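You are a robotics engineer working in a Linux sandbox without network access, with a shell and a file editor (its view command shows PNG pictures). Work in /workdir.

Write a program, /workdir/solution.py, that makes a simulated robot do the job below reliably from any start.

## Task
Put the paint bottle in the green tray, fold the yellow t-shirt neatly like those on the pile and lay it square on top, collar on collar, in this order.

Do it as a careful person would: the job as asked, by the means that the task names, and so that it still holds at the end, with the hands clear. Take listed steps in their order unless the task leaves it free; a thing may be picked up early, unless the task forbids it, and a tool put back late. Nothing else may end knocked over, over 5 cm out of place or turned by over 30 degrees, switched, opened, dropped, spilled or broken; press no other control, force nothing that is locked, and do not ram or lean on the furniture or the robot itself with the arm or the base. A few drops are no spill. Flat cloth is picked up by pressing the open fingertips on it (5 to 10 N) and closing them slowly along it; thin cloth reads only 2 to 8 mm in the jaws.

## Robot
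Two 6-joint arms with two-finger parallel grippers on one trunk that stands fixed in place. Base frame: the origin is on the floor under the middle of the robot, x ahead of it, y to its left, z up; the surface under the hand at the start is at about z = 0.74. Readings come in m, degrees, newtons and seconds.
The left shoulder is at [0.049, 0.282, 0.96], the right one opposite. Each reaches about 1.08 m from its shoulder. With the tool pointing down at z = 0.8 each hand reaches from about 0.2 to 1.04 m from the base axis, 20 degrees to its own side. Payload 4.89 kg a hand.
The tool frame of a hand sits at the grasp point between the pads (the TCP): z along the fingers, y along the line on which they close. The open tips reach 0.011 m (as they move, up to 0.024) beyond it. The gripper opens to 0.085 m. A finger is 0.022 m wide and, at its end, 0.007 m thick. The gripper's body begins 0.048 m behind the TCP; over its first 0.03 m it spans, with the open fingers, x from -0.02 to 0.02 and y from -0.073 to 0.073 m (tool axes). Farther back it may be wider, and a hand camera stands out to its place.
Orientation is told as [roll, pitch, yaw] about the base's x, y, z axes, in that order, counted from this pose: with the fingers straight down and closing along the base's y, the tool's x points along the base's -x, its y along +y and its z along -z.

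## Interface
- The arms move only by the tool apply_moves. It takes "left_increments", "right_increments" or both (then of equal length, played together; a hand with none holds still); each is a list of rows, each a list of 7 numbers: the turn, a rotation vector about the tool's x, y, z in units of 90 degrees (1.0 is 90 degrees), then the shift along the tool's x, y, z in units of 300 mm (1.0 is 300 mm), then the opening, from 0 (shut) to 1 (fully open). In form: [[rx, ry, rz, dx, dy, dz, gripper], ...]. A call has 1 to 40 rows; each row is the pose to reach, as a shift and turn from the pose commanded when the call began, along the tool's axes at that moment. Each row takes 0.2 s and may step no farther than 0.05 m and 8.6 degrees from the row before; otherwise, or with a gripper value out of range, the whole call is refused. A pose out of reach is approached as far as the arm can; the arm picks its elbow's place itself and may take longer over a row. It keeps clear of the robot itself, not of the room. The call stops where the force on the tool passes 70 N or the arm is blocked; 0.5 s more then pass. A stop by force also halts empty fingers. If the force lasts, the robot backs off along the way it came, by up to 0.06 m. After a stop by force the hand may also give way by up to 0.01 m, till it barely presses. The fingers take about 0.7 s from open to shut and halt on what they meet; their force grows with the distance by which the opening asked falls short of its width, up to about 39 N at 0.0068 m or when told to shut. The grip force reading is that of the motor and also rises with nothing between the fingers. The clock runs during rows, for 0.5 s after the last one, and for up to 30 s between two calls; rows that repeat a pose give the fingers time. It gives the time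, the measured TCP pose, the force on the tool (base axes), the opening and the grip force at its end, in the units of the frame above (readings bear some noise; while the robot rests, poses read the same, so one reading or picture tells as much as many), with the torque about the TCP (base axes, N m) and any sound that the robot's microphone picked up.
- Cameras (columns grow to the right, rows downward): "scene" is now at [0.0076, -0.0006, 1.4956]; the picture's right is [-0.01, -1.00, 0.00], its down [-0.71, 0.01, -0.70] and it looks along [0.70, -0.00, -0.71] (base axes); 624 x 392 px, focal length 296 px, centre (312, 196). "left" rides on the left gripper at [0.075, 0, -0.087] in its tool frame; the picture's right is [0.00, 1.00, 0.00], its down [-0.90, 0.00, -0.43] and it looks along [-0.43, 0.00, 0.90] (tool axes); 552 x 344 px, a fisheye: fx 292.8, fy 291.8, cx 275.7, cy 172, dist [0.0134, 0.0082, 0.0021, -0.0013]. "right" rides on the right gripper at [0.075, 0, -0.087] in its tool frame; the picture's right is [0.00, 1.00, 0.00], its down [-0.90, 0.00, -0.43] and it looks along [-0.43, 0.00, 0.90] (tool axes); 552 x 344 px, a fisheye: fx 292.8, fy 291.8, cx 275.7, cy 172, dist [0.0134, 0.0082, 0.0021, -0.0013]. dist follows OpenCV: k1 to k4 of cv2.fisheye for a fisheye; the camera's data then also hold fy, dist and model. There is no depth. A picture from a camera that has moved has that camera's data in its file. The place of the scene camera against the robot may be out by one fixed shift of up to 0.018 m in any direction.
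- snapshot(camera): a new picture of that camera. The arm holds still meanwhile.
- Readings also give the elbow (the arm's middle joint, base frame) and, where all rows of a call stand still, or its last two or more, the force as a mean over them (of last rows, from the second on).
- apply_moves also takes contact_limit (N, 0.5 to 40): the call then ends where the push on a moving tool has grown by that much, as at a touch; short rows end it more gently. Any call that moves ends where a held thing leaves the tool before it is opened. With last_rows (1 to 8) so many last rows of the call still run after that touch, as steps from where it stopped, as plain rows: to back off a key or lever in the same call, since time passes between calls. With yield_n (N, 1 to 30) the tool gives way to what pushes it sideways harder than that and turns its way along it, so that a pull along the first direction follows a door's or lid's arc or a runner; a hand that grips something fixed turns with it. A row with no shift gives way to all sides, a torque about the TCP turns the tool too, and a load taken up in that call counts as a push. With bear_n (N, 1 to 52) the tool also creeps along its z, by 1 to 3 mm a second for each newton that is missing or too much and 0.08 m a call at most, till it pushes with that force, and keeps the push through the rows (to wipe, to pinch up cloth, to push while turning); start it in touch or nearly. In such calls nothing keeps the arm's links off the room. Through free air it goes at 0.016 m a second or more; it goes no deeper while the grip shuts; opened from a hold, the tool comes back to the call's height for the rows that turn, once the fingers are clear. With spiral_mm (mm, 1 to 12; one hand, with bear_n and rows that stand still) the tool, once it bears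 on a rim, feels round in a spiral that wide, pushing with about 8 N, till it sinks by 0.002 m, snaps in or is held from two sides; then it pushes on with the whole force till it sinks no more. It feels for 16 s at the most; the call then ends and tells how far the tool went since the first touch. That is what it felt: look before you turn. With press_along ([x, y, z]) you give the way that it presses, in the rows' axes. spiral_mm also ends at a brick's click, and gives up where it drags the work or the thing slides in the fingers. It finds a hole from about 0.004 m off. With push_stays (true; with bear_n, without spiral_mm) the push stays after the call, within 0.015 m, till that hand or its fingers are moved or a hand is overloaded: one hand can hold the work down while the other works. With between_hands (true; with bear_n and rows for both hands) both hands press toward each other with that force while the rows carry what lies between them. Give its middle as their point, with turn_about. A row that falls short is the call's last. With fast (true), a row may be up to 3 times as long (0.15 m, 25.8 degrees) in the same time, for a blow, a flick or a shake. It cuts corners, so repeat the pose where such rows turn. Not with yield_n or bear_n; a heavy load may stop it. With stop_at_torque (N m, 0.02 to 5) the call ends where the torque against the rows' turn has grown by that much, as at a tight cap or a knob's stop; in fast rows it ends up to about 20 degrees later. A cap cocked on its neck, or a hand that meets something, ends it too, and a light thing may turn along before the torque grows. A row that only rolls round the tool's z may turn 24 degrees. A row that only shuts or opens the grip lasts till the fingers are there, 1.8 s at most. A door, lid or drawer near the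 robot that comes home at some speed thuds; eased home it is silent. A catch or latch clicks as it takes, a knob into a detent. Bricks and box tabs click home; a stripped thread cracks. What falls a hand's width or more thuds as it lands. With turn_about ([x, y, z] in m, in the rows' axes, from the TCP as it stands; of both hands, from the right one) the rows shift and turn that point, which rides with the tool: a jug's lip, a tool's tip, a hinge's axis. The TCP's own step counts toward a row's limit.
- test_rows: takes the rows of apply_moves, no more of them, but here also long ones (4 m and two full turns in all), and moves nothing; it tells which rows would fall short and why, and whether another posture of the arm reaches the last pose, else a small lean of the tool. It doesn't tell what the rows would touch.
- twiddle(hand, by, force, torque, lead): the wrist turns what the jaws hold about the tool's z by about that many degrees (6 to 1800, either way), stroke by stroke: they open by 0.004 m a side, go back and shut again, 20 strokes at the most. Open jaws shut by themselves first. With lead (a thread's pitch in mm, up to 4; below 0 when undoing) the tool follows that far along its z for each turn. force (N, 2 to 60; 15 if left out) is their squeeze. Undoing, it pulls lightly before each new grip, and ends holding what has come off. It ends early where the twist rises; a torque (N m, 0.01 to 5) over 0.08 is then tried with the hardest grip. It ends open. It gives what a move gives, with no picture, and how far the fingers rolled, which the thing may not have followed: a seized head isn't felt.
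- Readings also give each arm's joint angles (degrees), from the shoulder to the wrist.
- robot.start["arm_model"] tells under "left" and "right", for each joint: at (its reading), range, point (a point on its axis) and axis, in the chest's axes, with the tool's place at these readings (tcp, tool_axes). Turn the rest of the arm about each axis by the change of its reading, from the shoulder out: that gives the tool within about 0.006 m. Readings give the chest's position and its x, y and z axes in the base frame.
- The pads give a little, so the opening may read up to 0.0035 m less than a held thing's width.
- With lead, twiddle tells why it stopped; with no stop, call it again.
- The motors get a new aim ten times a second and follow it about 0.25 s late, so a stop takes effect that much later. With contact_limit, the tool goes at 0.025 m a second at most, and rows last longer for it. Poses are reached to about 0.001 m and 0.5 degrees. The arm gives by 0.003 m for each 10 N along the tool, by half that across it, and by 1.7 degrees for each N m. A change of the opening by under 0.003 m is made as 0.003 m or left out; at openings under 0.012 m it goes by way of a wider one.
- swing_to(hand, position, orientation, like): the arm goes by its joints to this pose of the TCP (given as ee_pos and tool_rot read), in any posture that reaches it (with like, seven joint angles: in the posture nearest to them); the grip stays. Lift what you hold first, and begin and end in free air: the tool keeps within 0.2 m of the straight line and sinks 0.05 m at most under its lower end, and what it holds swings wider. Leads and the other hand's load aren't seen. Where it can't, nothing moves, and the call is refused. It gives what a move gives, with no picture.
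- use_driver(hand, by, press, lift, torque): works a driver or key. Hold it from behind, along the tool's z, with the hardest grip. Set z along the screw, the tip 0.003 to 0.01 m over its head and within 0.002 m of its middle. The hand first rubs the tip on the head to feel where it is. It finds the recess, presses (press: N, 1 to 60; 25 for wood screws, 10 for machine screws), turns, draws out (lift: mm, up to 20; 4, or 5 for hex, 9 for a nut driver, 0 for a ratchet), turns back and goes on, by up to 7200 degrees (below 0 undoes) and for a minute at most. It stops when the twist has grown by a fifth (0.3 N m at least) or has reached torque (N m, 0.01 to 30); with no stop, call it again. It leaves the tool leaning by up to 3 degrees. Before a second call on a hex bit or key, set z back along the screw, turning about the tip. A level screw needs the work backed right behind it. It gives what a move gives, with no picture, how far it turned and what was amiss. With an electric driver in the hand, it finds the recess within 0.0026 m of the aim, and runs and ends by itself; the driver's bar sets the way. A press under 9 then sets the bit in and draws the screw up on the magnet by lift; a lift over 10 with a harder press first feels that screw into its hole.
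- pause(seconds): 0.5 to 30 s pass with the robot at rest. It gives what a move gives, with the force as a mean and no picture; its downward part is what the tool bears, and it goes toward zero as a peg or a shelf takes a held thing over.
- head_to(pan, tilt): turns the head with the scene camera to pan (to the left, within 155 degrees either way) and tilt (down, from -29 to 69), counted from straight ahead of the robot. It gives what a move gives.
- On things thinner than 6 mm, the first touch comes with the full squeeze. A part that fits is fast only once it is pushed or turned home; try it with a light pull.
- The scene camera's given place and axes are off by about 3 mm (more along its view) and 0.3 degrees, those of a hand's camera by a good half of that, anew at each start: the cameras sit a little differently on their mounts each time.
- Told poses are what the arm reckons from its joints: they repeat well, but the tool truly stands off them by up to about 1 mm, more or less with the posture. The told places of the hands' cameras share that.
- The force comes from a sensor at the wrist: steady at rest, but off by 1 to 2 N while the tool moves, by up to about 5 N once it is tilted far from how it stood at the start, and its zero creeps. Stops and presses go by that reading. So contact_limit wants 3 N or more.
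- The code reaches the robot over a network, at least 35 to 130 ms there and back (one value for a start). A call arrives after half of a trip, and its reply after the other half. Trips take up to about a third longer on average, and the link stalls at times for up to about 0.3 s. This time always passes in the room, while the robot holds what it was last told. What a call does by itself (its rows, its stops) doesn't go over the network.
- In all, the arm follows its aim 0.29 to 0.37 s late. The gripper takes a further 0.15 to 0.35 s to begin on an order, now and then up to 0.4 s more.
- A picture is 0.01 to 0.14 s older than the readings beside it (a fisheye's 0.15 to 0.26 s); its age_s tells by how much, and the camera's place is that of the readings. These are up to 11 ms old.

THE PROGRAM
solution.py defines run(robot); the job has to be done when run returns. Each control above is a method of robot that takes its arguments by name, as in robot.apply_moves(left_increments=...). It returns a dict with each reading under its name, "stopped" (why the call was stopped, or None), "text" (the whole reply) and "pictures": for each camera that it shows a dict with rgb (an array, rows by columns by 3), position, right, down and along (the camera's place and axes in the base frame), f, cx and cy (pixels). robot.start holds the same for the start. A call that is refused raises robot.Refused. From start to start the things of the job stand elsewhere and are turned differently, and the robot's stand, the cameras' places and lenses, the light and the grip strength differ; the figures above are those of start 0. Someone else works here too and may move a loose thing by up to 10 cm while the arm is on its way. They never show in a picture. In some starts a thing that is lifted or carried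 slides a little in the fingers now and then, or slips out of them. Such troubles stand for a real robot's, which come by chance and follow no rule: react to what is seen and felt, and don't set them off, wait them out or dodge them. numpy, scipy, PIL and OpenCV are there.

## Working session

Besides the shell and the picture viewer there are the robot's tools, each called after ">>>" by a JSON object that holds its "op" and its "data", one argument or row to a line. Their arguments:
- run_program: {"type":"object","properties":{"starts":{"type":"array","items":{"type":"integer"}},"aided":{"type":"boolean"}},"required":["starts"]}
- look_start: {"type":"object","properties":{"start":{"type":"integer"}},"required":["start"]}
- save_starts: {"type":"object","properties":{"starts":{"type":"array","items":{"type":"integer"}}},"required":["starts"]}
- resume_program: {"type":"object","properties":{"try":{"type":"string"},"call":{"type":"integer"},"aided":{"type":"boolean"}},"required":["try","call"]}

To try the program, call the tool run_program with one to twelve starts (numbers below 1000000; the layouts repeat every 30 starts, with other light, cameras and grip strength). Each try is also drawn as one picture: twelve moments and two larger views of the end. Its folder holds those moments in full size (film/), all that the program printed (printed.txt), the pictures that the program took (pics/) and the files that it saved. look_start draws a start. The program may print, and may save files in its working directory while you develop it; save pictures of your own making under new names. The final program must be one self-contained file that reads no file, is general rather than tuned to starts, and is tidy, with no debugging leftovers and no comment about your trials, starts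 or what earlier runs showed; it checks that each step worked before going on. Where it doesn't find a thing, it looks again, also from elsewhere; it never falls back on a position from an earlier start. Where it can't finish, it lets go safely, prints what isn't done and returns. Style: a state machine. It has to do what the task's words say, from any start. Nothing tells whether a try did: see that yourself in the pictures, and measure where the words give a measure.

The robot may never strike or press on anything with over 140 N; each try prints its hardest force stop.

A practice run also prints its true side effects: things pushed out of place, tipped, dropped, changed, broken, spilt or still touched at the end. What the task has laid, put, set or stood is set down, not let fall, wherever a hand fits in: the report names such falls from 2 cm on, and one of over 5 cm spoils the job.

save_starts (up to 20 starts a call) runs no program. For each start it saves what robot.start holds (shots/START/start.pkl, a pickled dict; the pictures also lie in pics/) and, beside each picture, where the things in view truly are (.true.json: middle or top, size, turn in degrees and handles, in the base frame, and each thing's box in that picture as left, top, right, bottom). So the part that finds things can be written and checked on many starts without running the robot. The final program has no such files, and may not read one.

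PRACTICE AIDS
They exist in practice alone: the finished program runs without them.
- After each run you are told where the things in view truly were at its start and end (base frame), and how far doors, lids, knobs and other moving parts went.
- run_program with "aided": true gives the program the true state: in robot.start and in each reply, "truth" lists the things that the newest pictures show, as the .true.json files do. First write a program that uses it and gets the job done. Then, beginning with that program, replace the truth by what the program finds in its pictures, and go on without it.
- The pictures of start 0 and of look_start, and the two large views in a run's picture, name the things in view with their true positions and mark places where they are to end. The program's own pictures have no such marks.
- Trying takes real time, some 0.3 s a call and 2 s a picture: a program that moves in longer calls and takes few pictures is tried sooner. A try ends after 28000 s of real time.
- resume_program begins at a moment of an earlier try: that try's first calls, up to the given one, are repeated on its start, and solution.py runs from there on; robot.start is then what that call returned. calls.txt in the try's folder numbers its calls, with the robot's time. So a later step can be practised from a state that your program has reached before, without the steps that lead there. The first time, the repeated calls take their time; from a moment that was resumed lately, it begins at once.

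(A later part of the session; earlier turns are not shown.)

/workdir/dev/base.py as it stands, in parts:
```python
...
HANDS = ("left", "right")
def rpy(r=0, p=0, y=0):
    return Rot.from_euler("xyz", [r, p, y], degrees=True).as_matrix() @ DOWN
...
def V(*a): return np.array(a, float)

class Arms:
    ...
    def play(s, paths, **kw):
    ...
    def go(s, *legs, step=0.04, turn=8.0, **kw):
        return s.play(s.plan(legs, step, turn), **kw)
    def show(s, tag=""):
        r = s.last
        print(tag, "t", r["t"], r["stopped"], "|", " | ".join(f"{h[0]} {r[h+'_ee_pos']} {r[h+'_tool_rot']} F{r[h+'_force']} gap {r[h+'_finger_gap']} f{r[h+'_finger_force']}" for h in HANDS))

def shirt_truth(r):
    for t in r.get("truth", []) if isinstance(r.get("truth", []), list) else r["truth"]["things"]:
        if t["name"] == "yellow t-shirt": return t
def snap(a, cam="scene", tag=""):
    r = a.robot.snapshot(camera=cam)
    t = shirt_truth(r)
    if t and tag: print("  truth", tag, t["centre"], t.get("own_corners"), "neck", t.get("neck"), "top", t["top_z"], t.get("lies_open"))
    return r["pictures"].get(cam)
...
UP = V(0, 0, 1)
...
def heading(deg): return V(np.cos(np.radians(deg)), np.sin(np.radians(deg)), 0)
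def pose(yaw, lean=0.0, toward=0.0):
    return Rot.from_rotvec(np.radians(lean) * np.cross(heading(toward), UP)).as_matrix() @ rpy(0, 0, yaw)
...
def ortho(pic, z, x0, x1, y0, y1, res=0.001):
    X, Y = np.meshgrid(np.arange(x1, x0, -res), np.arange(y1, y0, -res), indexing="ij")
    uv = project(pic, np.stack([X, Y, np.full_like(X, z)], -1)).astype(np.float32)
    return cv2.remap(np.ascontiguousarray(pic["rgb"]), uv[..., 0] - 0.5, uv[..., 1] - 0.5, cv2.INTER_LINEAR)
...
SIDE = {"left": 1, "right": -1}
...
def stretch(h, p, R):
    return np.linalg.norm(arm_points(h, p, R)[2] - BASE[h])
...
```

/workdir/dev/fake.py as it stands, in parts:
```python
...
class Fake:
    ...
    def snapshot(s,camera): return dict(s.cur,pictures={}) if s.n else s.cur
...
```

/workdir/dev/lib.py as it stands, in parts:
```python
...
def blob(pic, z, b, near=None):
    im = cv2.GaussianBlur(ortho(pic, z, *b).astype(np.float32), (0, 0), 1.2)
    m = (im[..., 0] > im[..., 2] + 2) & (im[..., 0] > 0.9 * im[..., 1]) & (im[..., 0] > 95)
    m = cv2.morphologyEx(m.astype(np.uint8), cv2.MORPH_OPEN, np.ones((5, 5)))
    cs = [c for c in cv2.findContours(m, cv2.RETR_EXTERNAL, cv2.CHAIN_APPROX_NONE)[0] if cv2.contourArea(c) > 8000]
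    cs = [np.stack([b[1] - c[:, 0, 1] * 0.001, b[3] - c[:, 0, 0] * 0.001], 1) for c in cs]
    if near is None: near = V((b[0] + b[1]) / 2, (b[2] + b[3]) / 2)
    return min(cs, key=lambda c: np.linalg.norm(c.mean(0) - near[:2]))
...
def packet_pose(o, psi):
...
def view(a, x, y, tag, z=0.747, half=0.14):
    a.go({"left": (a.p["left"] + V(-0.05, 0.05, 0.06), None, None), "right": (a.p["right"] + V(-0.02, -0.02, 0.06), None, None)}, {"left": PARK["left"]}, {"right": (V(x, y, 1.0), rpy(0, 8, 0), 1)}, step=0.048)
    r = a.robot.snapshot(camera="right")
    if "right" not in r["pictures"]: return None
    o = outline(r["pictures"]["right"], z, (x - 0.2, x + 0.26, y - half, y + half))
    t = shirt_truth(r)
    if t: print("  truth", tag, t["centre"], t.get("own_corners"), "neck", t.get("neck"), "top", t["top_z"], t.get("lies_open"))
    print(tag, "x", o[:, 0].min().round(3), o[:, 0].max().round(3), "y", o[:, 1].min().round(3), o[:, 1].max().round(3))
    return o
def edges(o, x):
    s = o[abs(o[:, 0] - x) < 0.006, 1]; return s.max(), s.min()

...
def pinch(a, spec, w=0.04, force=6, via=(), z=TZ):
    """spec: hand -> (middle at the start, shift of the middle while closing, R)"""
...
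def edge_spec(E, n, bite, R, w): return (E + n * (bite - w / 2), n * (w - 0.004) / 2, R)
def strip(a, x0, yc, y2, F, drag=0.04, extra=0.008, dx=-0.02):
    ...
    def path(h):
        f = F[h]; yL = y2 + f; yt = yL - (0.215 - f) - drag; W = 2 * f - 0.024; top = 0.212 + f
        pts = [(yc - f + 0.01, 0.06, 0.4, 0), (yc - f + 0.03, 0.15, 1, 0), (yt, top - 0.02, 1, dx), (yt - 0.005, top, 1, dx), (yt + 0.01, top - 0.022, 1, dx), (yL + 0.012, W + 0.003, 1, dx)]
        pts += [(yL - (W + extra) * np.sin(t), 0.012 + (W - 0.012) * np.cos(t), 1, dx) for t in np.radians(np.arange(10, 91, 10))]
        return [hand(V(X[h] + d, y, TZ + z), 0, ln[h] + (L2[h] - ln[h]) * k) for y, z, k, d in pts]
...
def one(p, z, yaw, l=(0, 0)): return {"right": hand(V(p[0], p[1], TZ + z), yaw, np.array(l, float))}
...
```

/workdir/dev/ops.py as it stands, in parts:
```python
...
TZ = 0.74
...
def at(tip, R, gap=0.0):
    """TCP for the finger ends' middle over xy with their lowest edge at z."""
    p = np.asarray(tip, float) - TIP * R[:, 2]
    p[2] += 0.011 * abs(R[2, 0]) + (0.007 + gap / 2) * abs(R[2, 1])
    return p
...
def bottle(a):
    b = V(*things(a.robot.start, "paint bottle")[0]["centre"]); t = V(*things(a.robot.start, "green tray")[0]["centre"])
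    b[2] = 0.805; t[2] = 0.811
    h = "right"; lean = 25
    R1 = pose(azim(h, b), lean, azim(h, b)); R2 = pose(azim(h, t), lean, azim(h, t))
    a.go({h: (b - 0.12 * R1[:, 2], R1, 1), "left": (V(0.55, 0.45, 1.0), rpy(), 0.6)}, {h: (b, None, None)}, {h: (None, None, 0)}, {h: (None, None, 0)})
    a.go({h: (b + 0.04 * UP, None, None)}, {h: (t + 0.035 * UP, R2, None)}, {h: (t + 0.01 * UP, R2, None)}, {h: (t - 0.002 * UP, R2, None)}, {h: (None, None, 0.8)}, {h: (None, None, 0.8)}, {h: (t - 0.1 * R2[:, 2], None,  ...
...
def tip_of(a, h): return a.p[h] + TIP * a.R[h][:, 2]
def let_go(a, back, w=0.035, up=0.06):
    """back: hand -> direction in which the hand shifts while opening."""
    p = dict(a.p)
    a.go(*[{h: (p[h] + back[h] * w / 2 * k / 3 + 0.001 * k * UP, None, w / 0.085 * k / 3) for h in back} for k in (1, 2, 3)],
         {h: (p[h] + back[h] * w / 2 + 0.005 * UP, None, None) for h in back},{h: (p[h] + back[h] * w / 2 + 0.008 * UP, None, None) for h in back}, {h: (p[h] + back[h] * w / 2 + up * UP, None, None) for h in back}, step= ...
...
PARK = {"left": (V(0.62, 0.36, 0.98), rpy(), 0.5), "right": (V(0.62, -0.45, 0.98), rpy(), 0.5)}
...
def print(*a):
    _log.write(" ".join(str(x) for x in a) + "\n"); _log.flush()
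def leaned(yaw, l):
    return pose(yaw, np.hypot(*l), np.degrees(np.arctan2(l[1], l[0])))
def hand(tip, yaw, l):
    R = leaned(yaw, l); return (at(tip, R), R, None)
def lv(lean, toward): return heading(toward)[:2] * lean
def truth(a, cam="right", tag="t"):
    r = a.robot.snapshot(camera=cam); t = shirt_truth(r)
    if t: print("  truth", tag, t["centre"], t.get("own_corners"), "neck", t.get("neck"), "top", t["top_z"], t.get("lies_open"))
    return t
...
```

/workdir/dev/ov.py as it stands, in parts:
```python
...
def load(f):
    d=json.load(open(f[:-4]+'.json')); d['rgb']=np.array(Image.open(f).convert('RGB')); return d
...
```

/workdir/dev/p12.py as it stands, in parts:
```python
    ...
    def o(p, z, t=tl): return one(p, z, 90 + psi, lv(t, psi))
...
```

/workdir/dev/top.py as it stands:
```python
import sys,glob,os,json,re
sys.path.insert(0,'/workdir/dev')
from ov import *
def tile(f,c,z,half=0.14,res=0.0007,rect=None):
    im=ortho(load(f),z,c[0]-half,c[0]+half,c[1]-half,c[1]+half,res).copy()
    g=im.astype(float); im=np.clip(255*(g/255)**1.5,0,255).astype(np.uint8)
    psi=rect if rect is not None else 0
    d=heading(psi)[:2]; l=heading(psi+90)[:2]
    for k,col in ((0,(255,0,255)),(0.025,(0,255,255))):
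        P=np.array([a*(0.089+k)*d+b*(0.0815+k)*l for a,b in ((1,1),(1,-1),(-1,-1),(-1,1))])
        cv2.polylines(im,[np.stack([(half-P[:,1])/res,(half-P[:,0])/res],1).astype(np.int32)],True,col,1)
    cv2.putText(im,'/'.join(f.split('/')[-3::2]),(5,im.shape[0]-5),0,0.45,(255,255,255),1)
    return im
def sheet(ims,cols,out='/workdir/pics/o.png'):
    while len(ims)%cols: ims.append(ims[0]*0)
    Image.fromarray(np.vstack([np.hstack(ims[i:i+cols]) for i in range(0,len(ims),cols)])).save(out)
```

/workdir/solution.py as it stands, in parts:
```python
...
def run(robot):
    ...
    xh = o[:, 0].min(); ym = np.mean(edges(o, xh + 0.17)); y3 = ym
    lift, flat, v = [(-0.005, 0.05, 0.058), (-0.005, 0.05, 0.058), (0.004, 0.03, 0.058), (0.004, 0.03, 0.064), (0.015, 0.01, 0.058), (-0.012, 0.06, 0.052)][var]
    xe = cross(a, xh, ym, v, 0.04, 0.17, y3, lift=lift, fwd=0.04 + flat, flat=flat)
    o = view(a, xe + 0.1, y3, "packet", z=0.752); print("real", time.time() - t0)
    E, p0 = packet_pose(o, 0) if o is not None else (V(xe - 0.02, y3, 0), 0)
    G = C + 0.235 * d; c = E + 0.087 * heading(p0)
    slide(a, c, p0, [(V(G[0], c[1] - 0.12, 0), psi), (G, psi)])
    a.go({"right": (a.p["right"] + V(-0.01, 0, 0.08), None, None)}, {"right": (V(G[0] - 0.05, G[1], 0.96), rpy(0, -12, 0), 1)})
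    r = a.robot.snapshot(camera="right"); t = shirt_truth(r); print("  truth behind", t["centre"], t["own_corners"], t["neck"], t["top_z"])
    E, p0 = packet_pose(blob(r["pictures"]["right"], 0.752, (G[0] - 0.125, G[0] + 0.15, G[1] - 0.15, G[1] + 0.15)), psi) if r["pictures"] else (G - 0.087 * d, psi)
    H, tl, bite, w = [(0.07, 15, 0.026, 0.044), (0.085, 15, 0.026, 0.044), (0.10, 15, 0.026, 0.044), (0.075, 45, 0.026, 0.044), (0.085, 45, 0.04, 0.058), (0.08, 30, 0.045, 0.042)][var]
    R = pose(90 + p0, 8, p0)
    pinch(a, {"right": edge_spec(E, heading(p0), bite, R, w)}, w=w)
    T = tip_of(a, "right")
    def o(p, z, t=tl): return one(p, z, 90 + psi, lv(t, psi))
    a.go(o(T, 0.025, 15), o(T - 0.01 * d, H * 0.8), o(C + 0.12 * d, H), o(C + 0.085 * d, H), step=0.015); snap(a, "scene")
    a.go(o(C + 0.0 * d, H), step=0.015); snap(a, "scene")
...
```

View /workdir/pics/o.png

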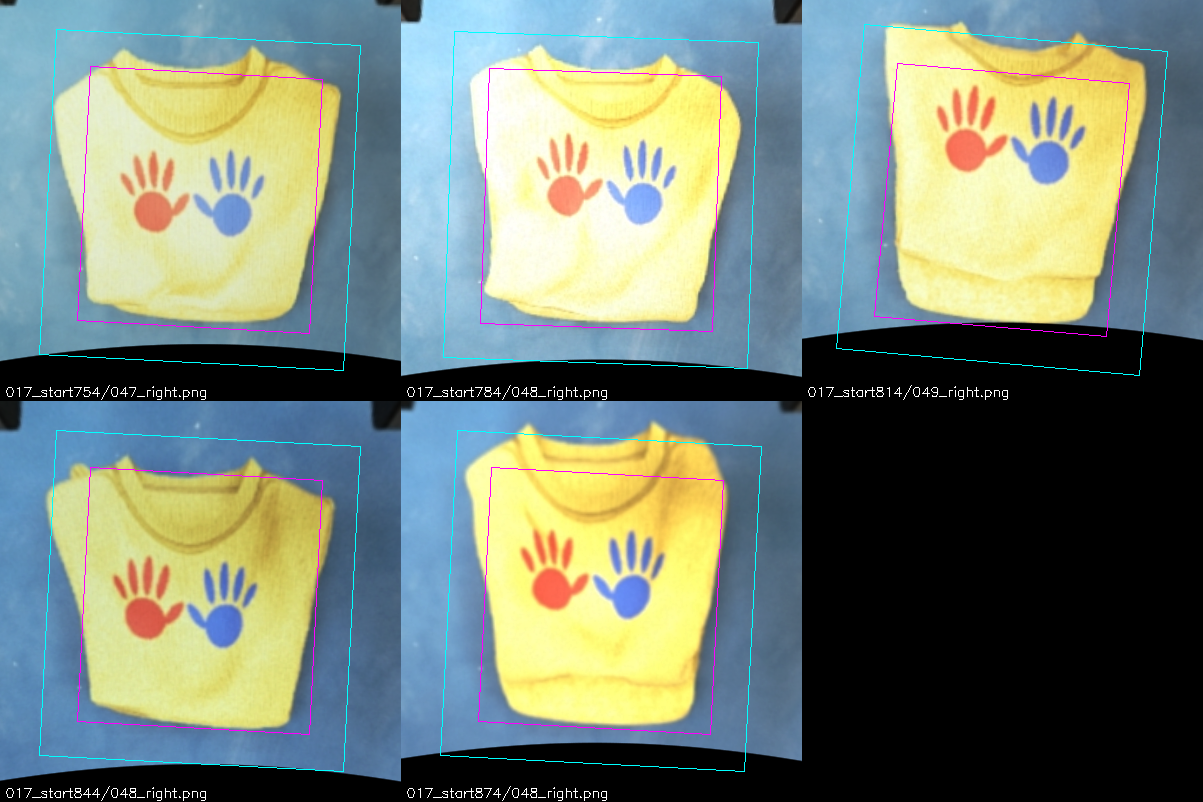

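View /workdir/runs/017_start784/film.png

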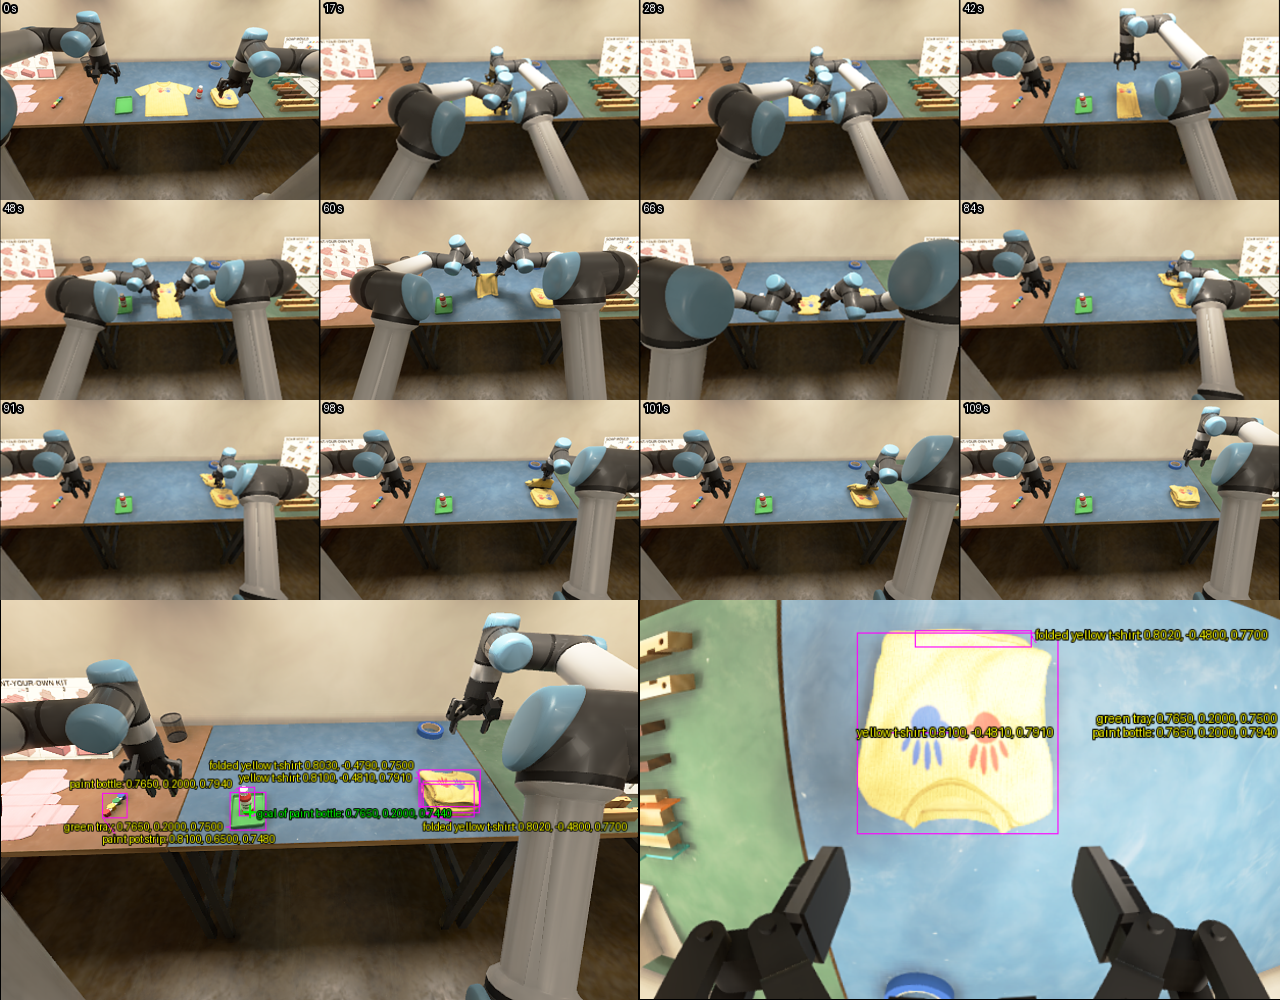

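```bash
cd /workdir
cat dev/ov.py | head -30; python3 - <<'E'
import sys; sys.path.insert(0,'dev')
from top import *
ims=[[],[]]
for s in (724,754,784,814,844,874):
    fs=sorted(glob.glob(f'runs/017_start{s}/pics/*right.png'))
    im=ortho(load(fs[1]),0.747,0.62,1.03,-0.22,0.04,0.0008).copy()
    g=im.astype(float); m=(g[...,0]>g[...,2]+2)&(g[...,0]>.9*g[...,1])&(g[...,0]>95)
    print(s,'strip',[(round(x,2),round(np.ptp(np.nonzero(m[int((1.03-x)/.0008)])[0])*.0008,3)) for x in (.67,.72,.77,.82,.87,.9,.93,.95)])
    ims[0].append(im)
    im=ortho(load(fs[2]),0.752,0.62,0.9,-0.22,0.04,0.0008).copy()
    g=im.astype(float); m=(g[...,0]>g[...,2]+2)&(g[...,0]>.9*g[...,1])&(g[...,0]>95)
    print(s,'packet',[(round(x,2),round(np.ptp(np.nonzero(m[int((.9-x)/.0008)])[0])*.0008,3)) for x in (.68,.72,.75,.78,.8,.815)])
    ims[1].append(im)
Image.fromarray((255*(np.vstack([np.hstack(i) for i in ims])/255)**1.6).astype(np.uint8)).save('pics/o.png')
E
```

```text
import sys,json,glob
sys.path.insert(0,'/workdir/dev')
from base import *
from PIL import Image
def load(f):
    d=json.load(open(f[:-4]+'.json')); d['rgb']=np.array(Image.open(f).convert('RGB')); return d
def grid(im,x1,y1,res,step=0.05):
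    im=im.copy(); H,W=im.shape[:2]
    for x in np.arange(0.4,1.3,step):
        r=int(round((x1-x)/res))
        if 0<=r<H:
            im[r,::4]=(0,0,0); cv2.putText(im,f'{x:.2f}',(0,r-2),0,0.35,(255,255,255),1)
    for y in np.arange(-0.8,0.6,step):
        c=int(round((y1-y)/res))
        if 0<=c<W:
            im[::4,c]=(0,0,0); cv2.putText(im,f'{y:.2f}',(c+1,10),0,0.3,(255,255,255),1)
    return im
def view(fs,z=0.744,b=(0.55,1.05,-0.35,0.2),res=0.001,cols=3,out='/workdir/pics/o.png'):
    ims=[]
    for f in fs:
        im=grid(ortho(load(f),z,*b,res),b[1],b[3],res); cv2.putText(im,'/'.join(f.split('/')[-3::2]),(40,im.shape[0]-5),0,0.45,(255,255,255),1); ims.append(im)
    while len(ims)%cols and len(ims)>cols: ims.append(ims[0]*0)
    Image.fromarray(np.vstack([np.hstack(ims[i:i+cols]) for i in range(0,len(ims),cols)])).save(out)
724 strip [(0.67, np.float64(0.156)), (0.72, np.float64(0.153)), (0.77, np.float64(0.146)), (0.82, np.float64(0.144)), (0.87, np.float64(0.141)), (0.9, np.float64(0.139)), (0.93, np.float64(0.136)), (0.95, np.float64(0.131))]
724 packet [(0.68, np.float64(0.142)), (0.72, np.float64(0.156)), (0.75, np.float64(0.168)), (0.78, np.float64(0.185)), (0.8, np.float64(0.193)), (0.81, np.float64(0.194))]
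754 strip [(0.67, np.float64(0.157)), (0.72, np.float64(0.155)), (0.77, np.float64(0.152)), (0.82, np.float64(0.146)), (0.87, np.float64(0.141)), (0.9, np.float64(0.142)), (0.93, np.float64(0.135)), (0.95, np.float64(0.13))]
754 packet [(0.68, np.float64(0.155)), (0.72, np.float64(0.162)), (0.75, np.float64(0.178)), (0.78, np.float64(0.188)), (0.8, np.float64(0.193)), (0.81, np.float64(0.19))]
784 strip [(0.67, np.float64(0.154)), (0.72, np.float64(0.15)), (0.77, np.float64(0.147)), (0.82, np.float64(0.146)), (0.87, np.float64(0.143)), (0.9, np.float64(0.141)), (0.93, np.float64(0.136)), (0.95, np.float64(0.134))]
784 packet [(0.68, np.float64(0.145)), (0.72, np.float64(0.158)), (0.75, np.float64(0.17)), (0.78, np.float64(0.178)), (0.8, np.float64(0.182)), (0.81, np.float64(0.184))]
814 strip [(0.67, np.float64(0.157)), (0.72, np.float64(0.152)), (0.77, np.float64(0.146)), (0.82, np.float64(0.143)), (0.87, np.float64(0.142)), (0.9, np.float64(0.148)), (0.93, np.float64(0.139)), (0.95, np.float64(0.139))]
814 packet [(0.68, np.float64(0.148)), (0.72, np.float64(0.157)), (0.75, np.float64(0.166)), (0.78, np.float64(0.182)), (0.8, np.float64(0.19)), (0.81, np.float64(0.192))]
844 strip [(0.67, np.float64(0.162)), (0.72, np.float64(0.156)), (0.77, np.float64(0.15)), (0.82, np.float64(0.145)), (0.87, np.float64(0.142)), (0.9, np.float64(0.141)), (0.93, np.float64(0.137)), (0.95, np.float64(0.133))]
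844 packet [(0.68, np.float64(0.145)), (0.72, np.float64(0.154)), (0.75, np.float64(0.17)), (0.78, np.float64(0.185)), (0.8, np.float64(0.194)), (0.81, np.float64(0.197))]
874 strip [(0.67, np.float64(0.154)), (0.72, np.float64(0.155)), (0.77, np.float64(0.151)), (0.82, np.float64(0.148)), (0.87, np.float64(0.144)), (0.9, np.float64(0.15)), (0.93, np.float64(0.136)), (0.95, np.float64(0.134))]
874 packet [(0.68, np.float64(0.15)), (0.72, np.float64(0.157)), (0.75, np.float64(0.166)), (0.78, np.float64(0.177)), (0.8, np.float64(0.182)), (0.81, np.float64(0.181))]
```

View /workdir/pics/o.png

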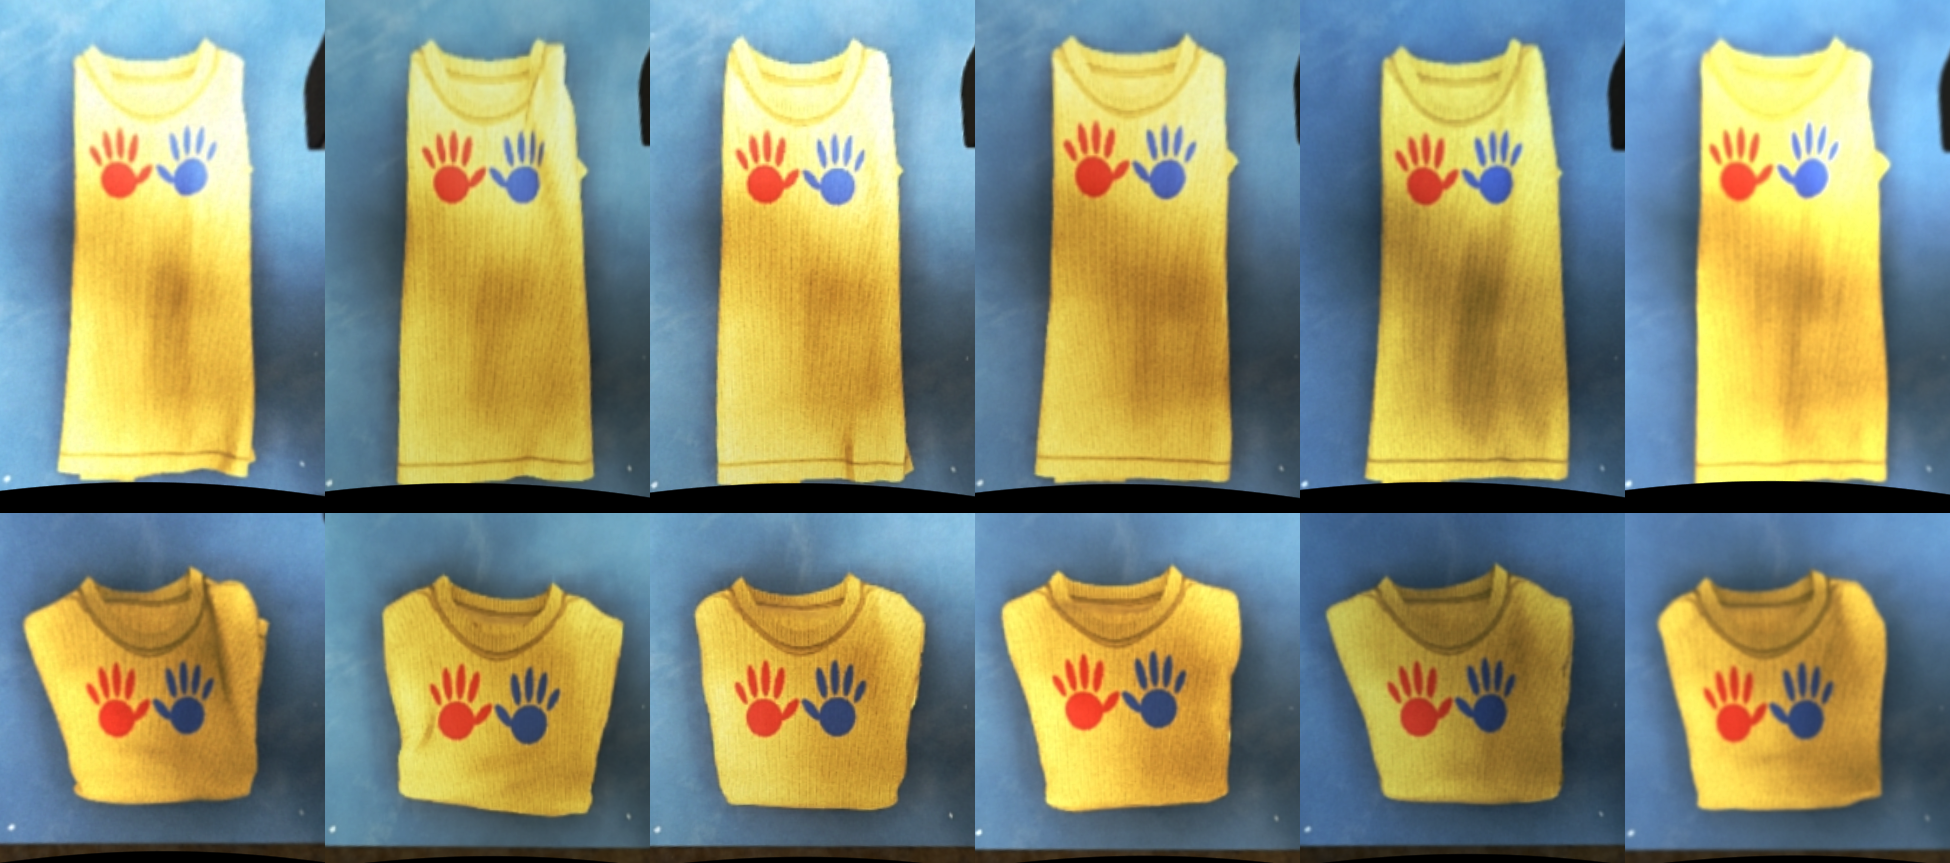

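```bash
cd /workdir && ls runs/017_start724/film; tail -8 runs/017_start724/calls.txt | cut -c1-400; cat runs/017_start724/printed.txt | tail; nproc; grep -h -A1 "pose" runs/017*/log.txt | grep pressed | cut -c1-30,110-260;  grep -h slid runs/017*/log.txt | cut -c1-30,100-260
```

```text
00_0s.png
01_7s.png
02_12s.png
03_29s.png
04_37s.png
05_44s.png
06_49s.png
07_59s.png
08_62s.png
09_74s.png
10_87s.png
11_89s.png
16 68.2 s apply_moves
17 74.3 s apply_moves
18 74.4 s snapshot
19 76.7 s apply_moves
20 78.0 s apply_moves
21 86.7 s apply_moves
22 88.8 s apply_moves
23 88.8 s snapshot
  File "<frozen runpy>", line 203, in _run_module_as_main
  File "<frozen runpy>", line 88, in _run_code
  File "solution.py", line 294, in run
    E, p0 = packet_pose(blob(r["pictures"]["right"], 0.752, (G[0] - 0.125, G[0] + 0.15, G[1] - 0.15, G[1] + 0.15)), psi) if r["pictures"] else (G - 0.087 * d, psi)
                        ~~~~^^^^^^^^^^^^^^^^^^^^^^^^^^^^^^^^^^^^^^^^^^^^^^^^^^^^^^^^^^^^^^^^^^^^^^^^^^^^^^^^^^^^^^
  File "solution.py", line 198, in blob
    return min(cs, key=lambda c: np.linalg.norm(c.mean(0) - near[:2]))
ValueError: min() iterable argument is empty
2
pressed t 78.0 None | l [0.62197, -0.0852, 0.7625] [-0.4, -26.3, 4.9] F[2.8, -1.4, 9.5] gap 0.0851 f0.2
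pressed t 74.7 None | l [0.618434, -0.102, 0.7614] [-0.1, -26.0, -4.4] F[-1.1, -2.3, 6.5] gap 0.0858 f0.2
pressed t 90.4 None | l [0.618484, -0.4732, 0.7651] [-7.8, 0.3, 88.7] F[-0.9, -0.4, 5.9] gap 0.0445 f0.7
pressed t 75.7 None | l [0.6207446, -0.0884, 0.7614] [-0.4, -25.6, -1.1] F[-0.2, 0.9, 6.8] gap 0.0856 f0.8
pressed t 92.5 None | l [0.62007, -0.4636, 0.7653] [-8.0, 0.4, 86.5] F[-0.9, 0.4, 4.0] gap 0.0453 f0.8
pressed t 91.9 None | l [0.619455, -0.0833, 0.7617] [0.3, -26.1, 4.9] F[-0.6, -0.9, 7.5] gap 0.0856 f0.5
pressed t 108.3 None | l [0.61426, -0.4805, 0.7654] [-7.7, 0.0, 89.0] F[-1.0, 0.4, 5.6] gap 0.044 f0.5
pressed t 75.9 None | l [0.619, -0.0913, 0.7626] [-0.1, -26.1, 3.3] F[1.1, -1.5, 8.3] gap 0.0856 f0.5
pressed t 91.8 None | l [0.619-0.4797, 0.7637] [-8.0, 0.3, 89.0] F[-0.6, -0.5, 6.0] gap 0.0589 f1.2
pressed t 77.4 None | l [0.6188, -0.0844, 0.7624] [-0.4, -26.0, 4.0] F[-0.8, -0.3, 8.1] gap 0.0856 f0.2
pressed t 94.0 None | l [0.6182, -0.4686, 0.7666] [-7.5, 0.6, 88.9] F[-1.2, 0.3, 5.7] gap 0.042 f1.2
slid t 86.7 None | l [0.6214, r [1.019, -0.4899, 0.7914] [0.1, -25.6, -2.1] F[0.5, -1.2, 2.5] gap 0.0851 f0.0
slid t 83.3 None | l [0.6187,  r [1.0366, -0.4881, 0.7594] [0.5, -25.8, -2.3] F[-1.0, 1.9, 6.5] gap 0.0864 f2.1
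slid t 85.4 None | l [0.6205,  r [1.0375, -0.4879, 0.76] [0.2, -25.9, -1.9] F[-0.3, 3.8, 5.5] gap 0.0868 f1.8
slid t 101.4 None | l [0.6191,| r [1.0376, -0.4868, 0.7611] [-0.2, -26.1, -1.8] F[0.5, 2.9, 6.8] gap 0.0861 f2.4
slid t 84.7 None | l [0.619, 0.0362, -0.4875, 0.7609] [0.3, -25.6, -2.1] F[0.7, 2.8, 6.8] gap 0.0864 f0.9
slid t 86.9 None | l [0.6183,  [1.0367, -0.4891, 0.7609] [0.0, -26.1, -2.0] F[0.1, 2.7, 5.2] gap 0.0856 f0.2
```

View /workdir/runs/017_start724/film.png

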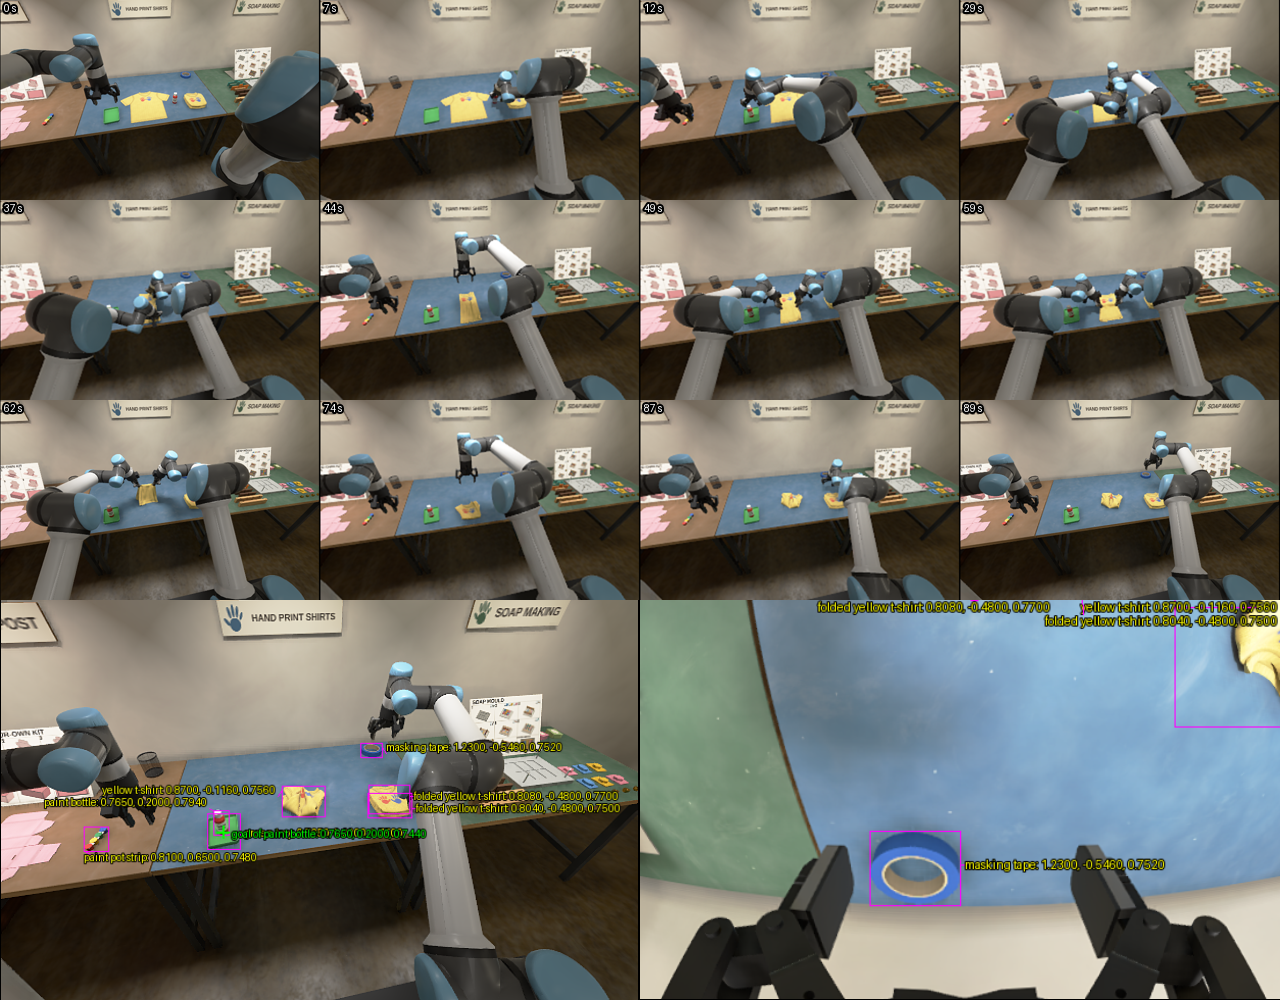

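```bash
cd /workdir && sed -n 9,18p runs/017_start814/calls.txt; cat runs/017_start814/log.txt | sed -n 8,12p | cut -c1-300
cat > dev/p13.py <<'E'
def cross2(a, xh, ym, v=0.058, w=0.04, u=0.17, H=0.15, pre=0.0, fwd=0.07, back=0.195, roll=0, yawc=0, sq=0.0, step=0.04, tilt=22):
    Y = {"left": -90, "right": 90}; l0 = 22 if v > 0.052 else 28; xm = xh + u
    ln = {h: lv(l0, -90 * SIDE[h]) for h in HANDS}
    pinch(a, {h: (V(xm, ym + SIDE[h] * v, 0), V(0, 0, 0), leaned(Y[h], ln[h])) for h in HANDS}, w=w, via=[{h: hand(V(xm - 0.03, ym + SIDE[h] * 0.1, 0.86), Y[h], ln[h]) for h in HANDS}])
    dy = {h: tip_of(a, h)[1] - ym for h in HANDS}
    def two(x, z, t, k): return {h: hand(V(x, ym + dy[h] - SIDE[h] * sq * k, TZ + z), Y[h] + SIDE[h] * yawc * k, lv(l0 + roll * k, -90 * SIDE[h]) + lv(t, 0)) for h in HANDS}
    if pre: a.go(two(xm + pre, 0.006, 14, 0), step=0.015); snap(a, "scene")
    xm += pre; xe = xm + fwd - back
    legs = [two(xm, 0.05, 14, 0.6), two(xm + fwd * 0.3, H, 18, 1)]
    if fwd: legs.append(two(xm + fwd, H, 18, 1))
    legs += [two(xe + max(0.06, H + 0.01), H - 0.005, 22, 1), two(xe + 0.025, 0.04, tilt, 0.7), two(xe, 0.018, tilt, 0)]
    a.go(*legs, step=step); a.show("laid")
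    let_go(a, {h: V(-1, 0, 0.35) for h in HANDS}, w=0.04)
    return xe
def slide2(a, c, psi0, path, force=6, deeper=0.0012):
    for ln in range(10, 50, 2):
        if all(stretch("right", at(V(q[0], q[1], TZ), pose(y, ln, y)), pose(y, ln, y)) < 0.795 for q, y in path): break
    def P(c, psi, up):
        R = pose(psi, ln, psi)
        return at(V(c[0], c[1], TZ + up), R) + 0.013 * R[:, 2], R, 1
    a.go({"right": P(c, psi0, 0.06)}, {"right": P(c, psi0, 0.02)}); a.show("above")
    a.go({"right": P(c, psi0, 0.006)})
    a.play({"right": [(a.p["right"], a.R["right"], 1)] * 3}, bear_n=force); a.show("pressed")
    off = a.p["right"] - P(c, psi0, 0)[0] - 0.003 * UP
    for q, y in path:
        a.go({"right": (P(q, y, 0)[0] + off, P(q, y, 0)[1], 1)}, step=0.015, turn=4); a.show("slid")
def widths(o):
    x = o[:, 0].min(); print("  widths", [round(float(np.ptp(o[abs(o[:, 0] - x - d) < 0.003, 1])), 3) for d in (0.02, 0.05, 0.08, 0.11, 0.13, 0.145)])
VAR = [dict(), dict(v=0.048), dict(v=0.048, w=0.06, u=0.175, H=0.145), dict(w=0.06, u=0.175, H=0.145), dict(roll=15), dict(yawc=15), dict(sq=0.012),
       dict(H=0.12, pre=0.05, fwd=0, back=0.225, step=0.025), dict(H=0.10, pre=0.08, fwd=0, back=0.25, step=0.025), dict(H=0.07, pre=0.12, fwd=0, back=0.28, step=0.025),
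       dict(H=0.10, fwd=0.02, back=0.17, step=0.025), dict(v=0.048, H=0.10, pre=0.08, fwd=0, back=0.25, step=0.025)]
def run(robot):
    a = Arms(robot); var = int(os.getcwd().split("start")[-1]) // 30 % 12
    t0 = time.time(); print("variant", var, VAR[var])
    tr = shirt_truth(robot.start); x0 = tr["own_corners"][0][0]; yc = tr["centre"][1]
    C = V(0.808, -0.48, 0.78); psi = -2; d = heading(psi); l = heading(psi + 90)
    bottle(a)
    y2 = yc + 0.0
    strip(a, x0, yc, y2, dict(left=0.081, right=0.074), extra=0.007)
    o = view(a, x0 + 0.14, y2, "strip"); print("real", time.time() - t0)
    if o is None: o = np.array([[x, y2 + s * 0.078] for x in np.arange(x0 - 0.02, x0 + 0.336, 0.001) for s in (-1, 1)])
    xh = o[:, 0].min(); ym = np.mean(edges(o, xh + 0.17)); y3 = ym
    xe = cross2(a, xh, ym, **VAR[var])
    o = view(a, xe + 0.1, y3, "packet", z=0.752); print("real", time.time() - t0)
    if o is not None: widths(o)
    E, p0 = packet_pose(o, 0) if o is not None else (V(xe - 0.02, y3, 0), 0)
    G = C + 0.235 * d; c = E + 0.087 * heading(p0)
    slide2(a, c, p0, [((c + V(G[0], c[1] - 0.12, 0)) / 2, p0), (V(G[0], c[1] - 0.12, 0), psi), (G, psi)])
    a.go({"right": (a.p["right"] + V(-0.01, 0, 0.08), None, None)}, {"right": (V(G[0] - 0.05, G[1], 0.96), rpy(0, -12, 0), 1)})
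    r = a.robot.snapshot(camera="right"); t = shirt_truth(r); print("  truth behind", t["centre"], t["own_corners"], t["neck"], t["top_z"])
    E, p0 = packet_pose(blob(r["pictures"]["right"], 0.752, (G[0] - 0.125, G[0] + 0.15, G[1] - 0.15, G[1] + 0.15)), psi) if r["pictures"] else (G - 0.087 * d, psi)
    H, tl, bite, w = 0.095, 30, 0.03, 0.048
    R = pose(90 + p0, 8, p0)
    pinch(a, {"right": edge_spec(E, heading(p0), bite, R, w)}, w=w)
    T = tip_of(a, "right")
    def o(p, z, t=tl): return one(p, z, 90 + psi, lv(t, psi))
    a.go(o(T, 0.025, 15), o(T - 0.01 * d, H * 0.8), o(C + 0.12 * d, H), o(C + 0.085 * d, H), o(C + 0.0 * d, H), step=0.015)
    b = bite - 0.098
    a.go(o(C + (b + 0.02) * d, min(H, 0.072), max(tl, 25)), o(C + b * d, 0.058, 45), step=0.015)
    let_go(a, {"right": -1.3 * d + 0.6 * UP}, w=0.04)
    a.go({"right": (C + V(-0.02, 0, 0.24), rpy(0, 8, 0), 1), "left": PARK["left"]}); truth(a, "right", "end")
    print("real", time.time() - t0)
E
cat dev/base.py dev/ops.py dev/lib.py dev/p13.py > solution.py; python3 dev/fake.py $(seq 1084 30 1414)
```

```text
9 43.5 s snapshot
10 48.4 s apply_moves
11 49.7 s apply_moves
12 72.2 s apply_moves
13 75.4 s apply_moves
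14 75.5 s snapshot
15 79.8 s apply_moves
16 82.1 s apply_moves
17 88.2 s apply_moves
18 88.3 s snapshot
pressed t 49.7 None | l [0.8128, -0.0176, 0.766] [-0.1, -21.8, -89.6] F[-0.9, 1.9, 6.0] gap 0.0389 f0.4 | r [0.813, -0.1624, 0.7649] [0.2, -21.8, 89.8] F[-0.2, -2.2, 7.0] gap 0.0408 f0.3
pinched t 72.2 None | l [0.8138, -0.018, 0.7675] [0.2, -21.8, -90.2] F[-0.8, -0.3, 7.1] gap 0.0051 f9.4 | r [0.8114, -0.1627, 0.7665] [0.3, -22.0, 89.7] F[-0.8, 0.1, 5.0] gap 0.0035 f44.1
hang t 75.4 None | l [0.8762, -0.0182, 0.9175] [18.4, -21.7, -93.5] F[-0.7, -0.8, 0.6] gap 0.0049 f8.5 | r [0.8751, -0.1625, 0.918] [-19.0, -21.7, 93.8] F[0.2, 0.0, -0.6] gap 0.0032 f43.7
laid t 79.8 None | l [0.6799, -0.0186, 0.7823] [23.0, -21.6, -94.2] F[-0.1, -0.1, 1.1] gap 0.0049 f8.5 | r [0.6791, -0.1619, 0.7819] [-23.3, -21.5, 94.7] F[0.6, 0.0, -1.1] gap 0.0032 f44.0
  truth packet [0.754, -0.085, 0.753] [[0.818, -0.03, 0.746], [0.812, -0.144, 0.748], [0.81, -0.062, 0.753], [0.819, -0.105, 0.743]] neck [0.845, -0.074, 0.742] top 0.776 0.31
start 1084
  t 84.40000000000053
start 1114
  t 84.40000000000053
start 1144
  t 85.40000000000055
start 1174
  t 85.40000000000055
start 1204
  t 84.80000000000054
start 1234
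  t 84.60000000000053
start 1264
  t 84.40000000000053
start 1294
  t 86.70000000000056
start 1324
  t 87.30000000000057
start 1354
  t 87.50000000000057
start 1384
  t 85.20000000000054
start 1414
  t 87.10000000000056
```

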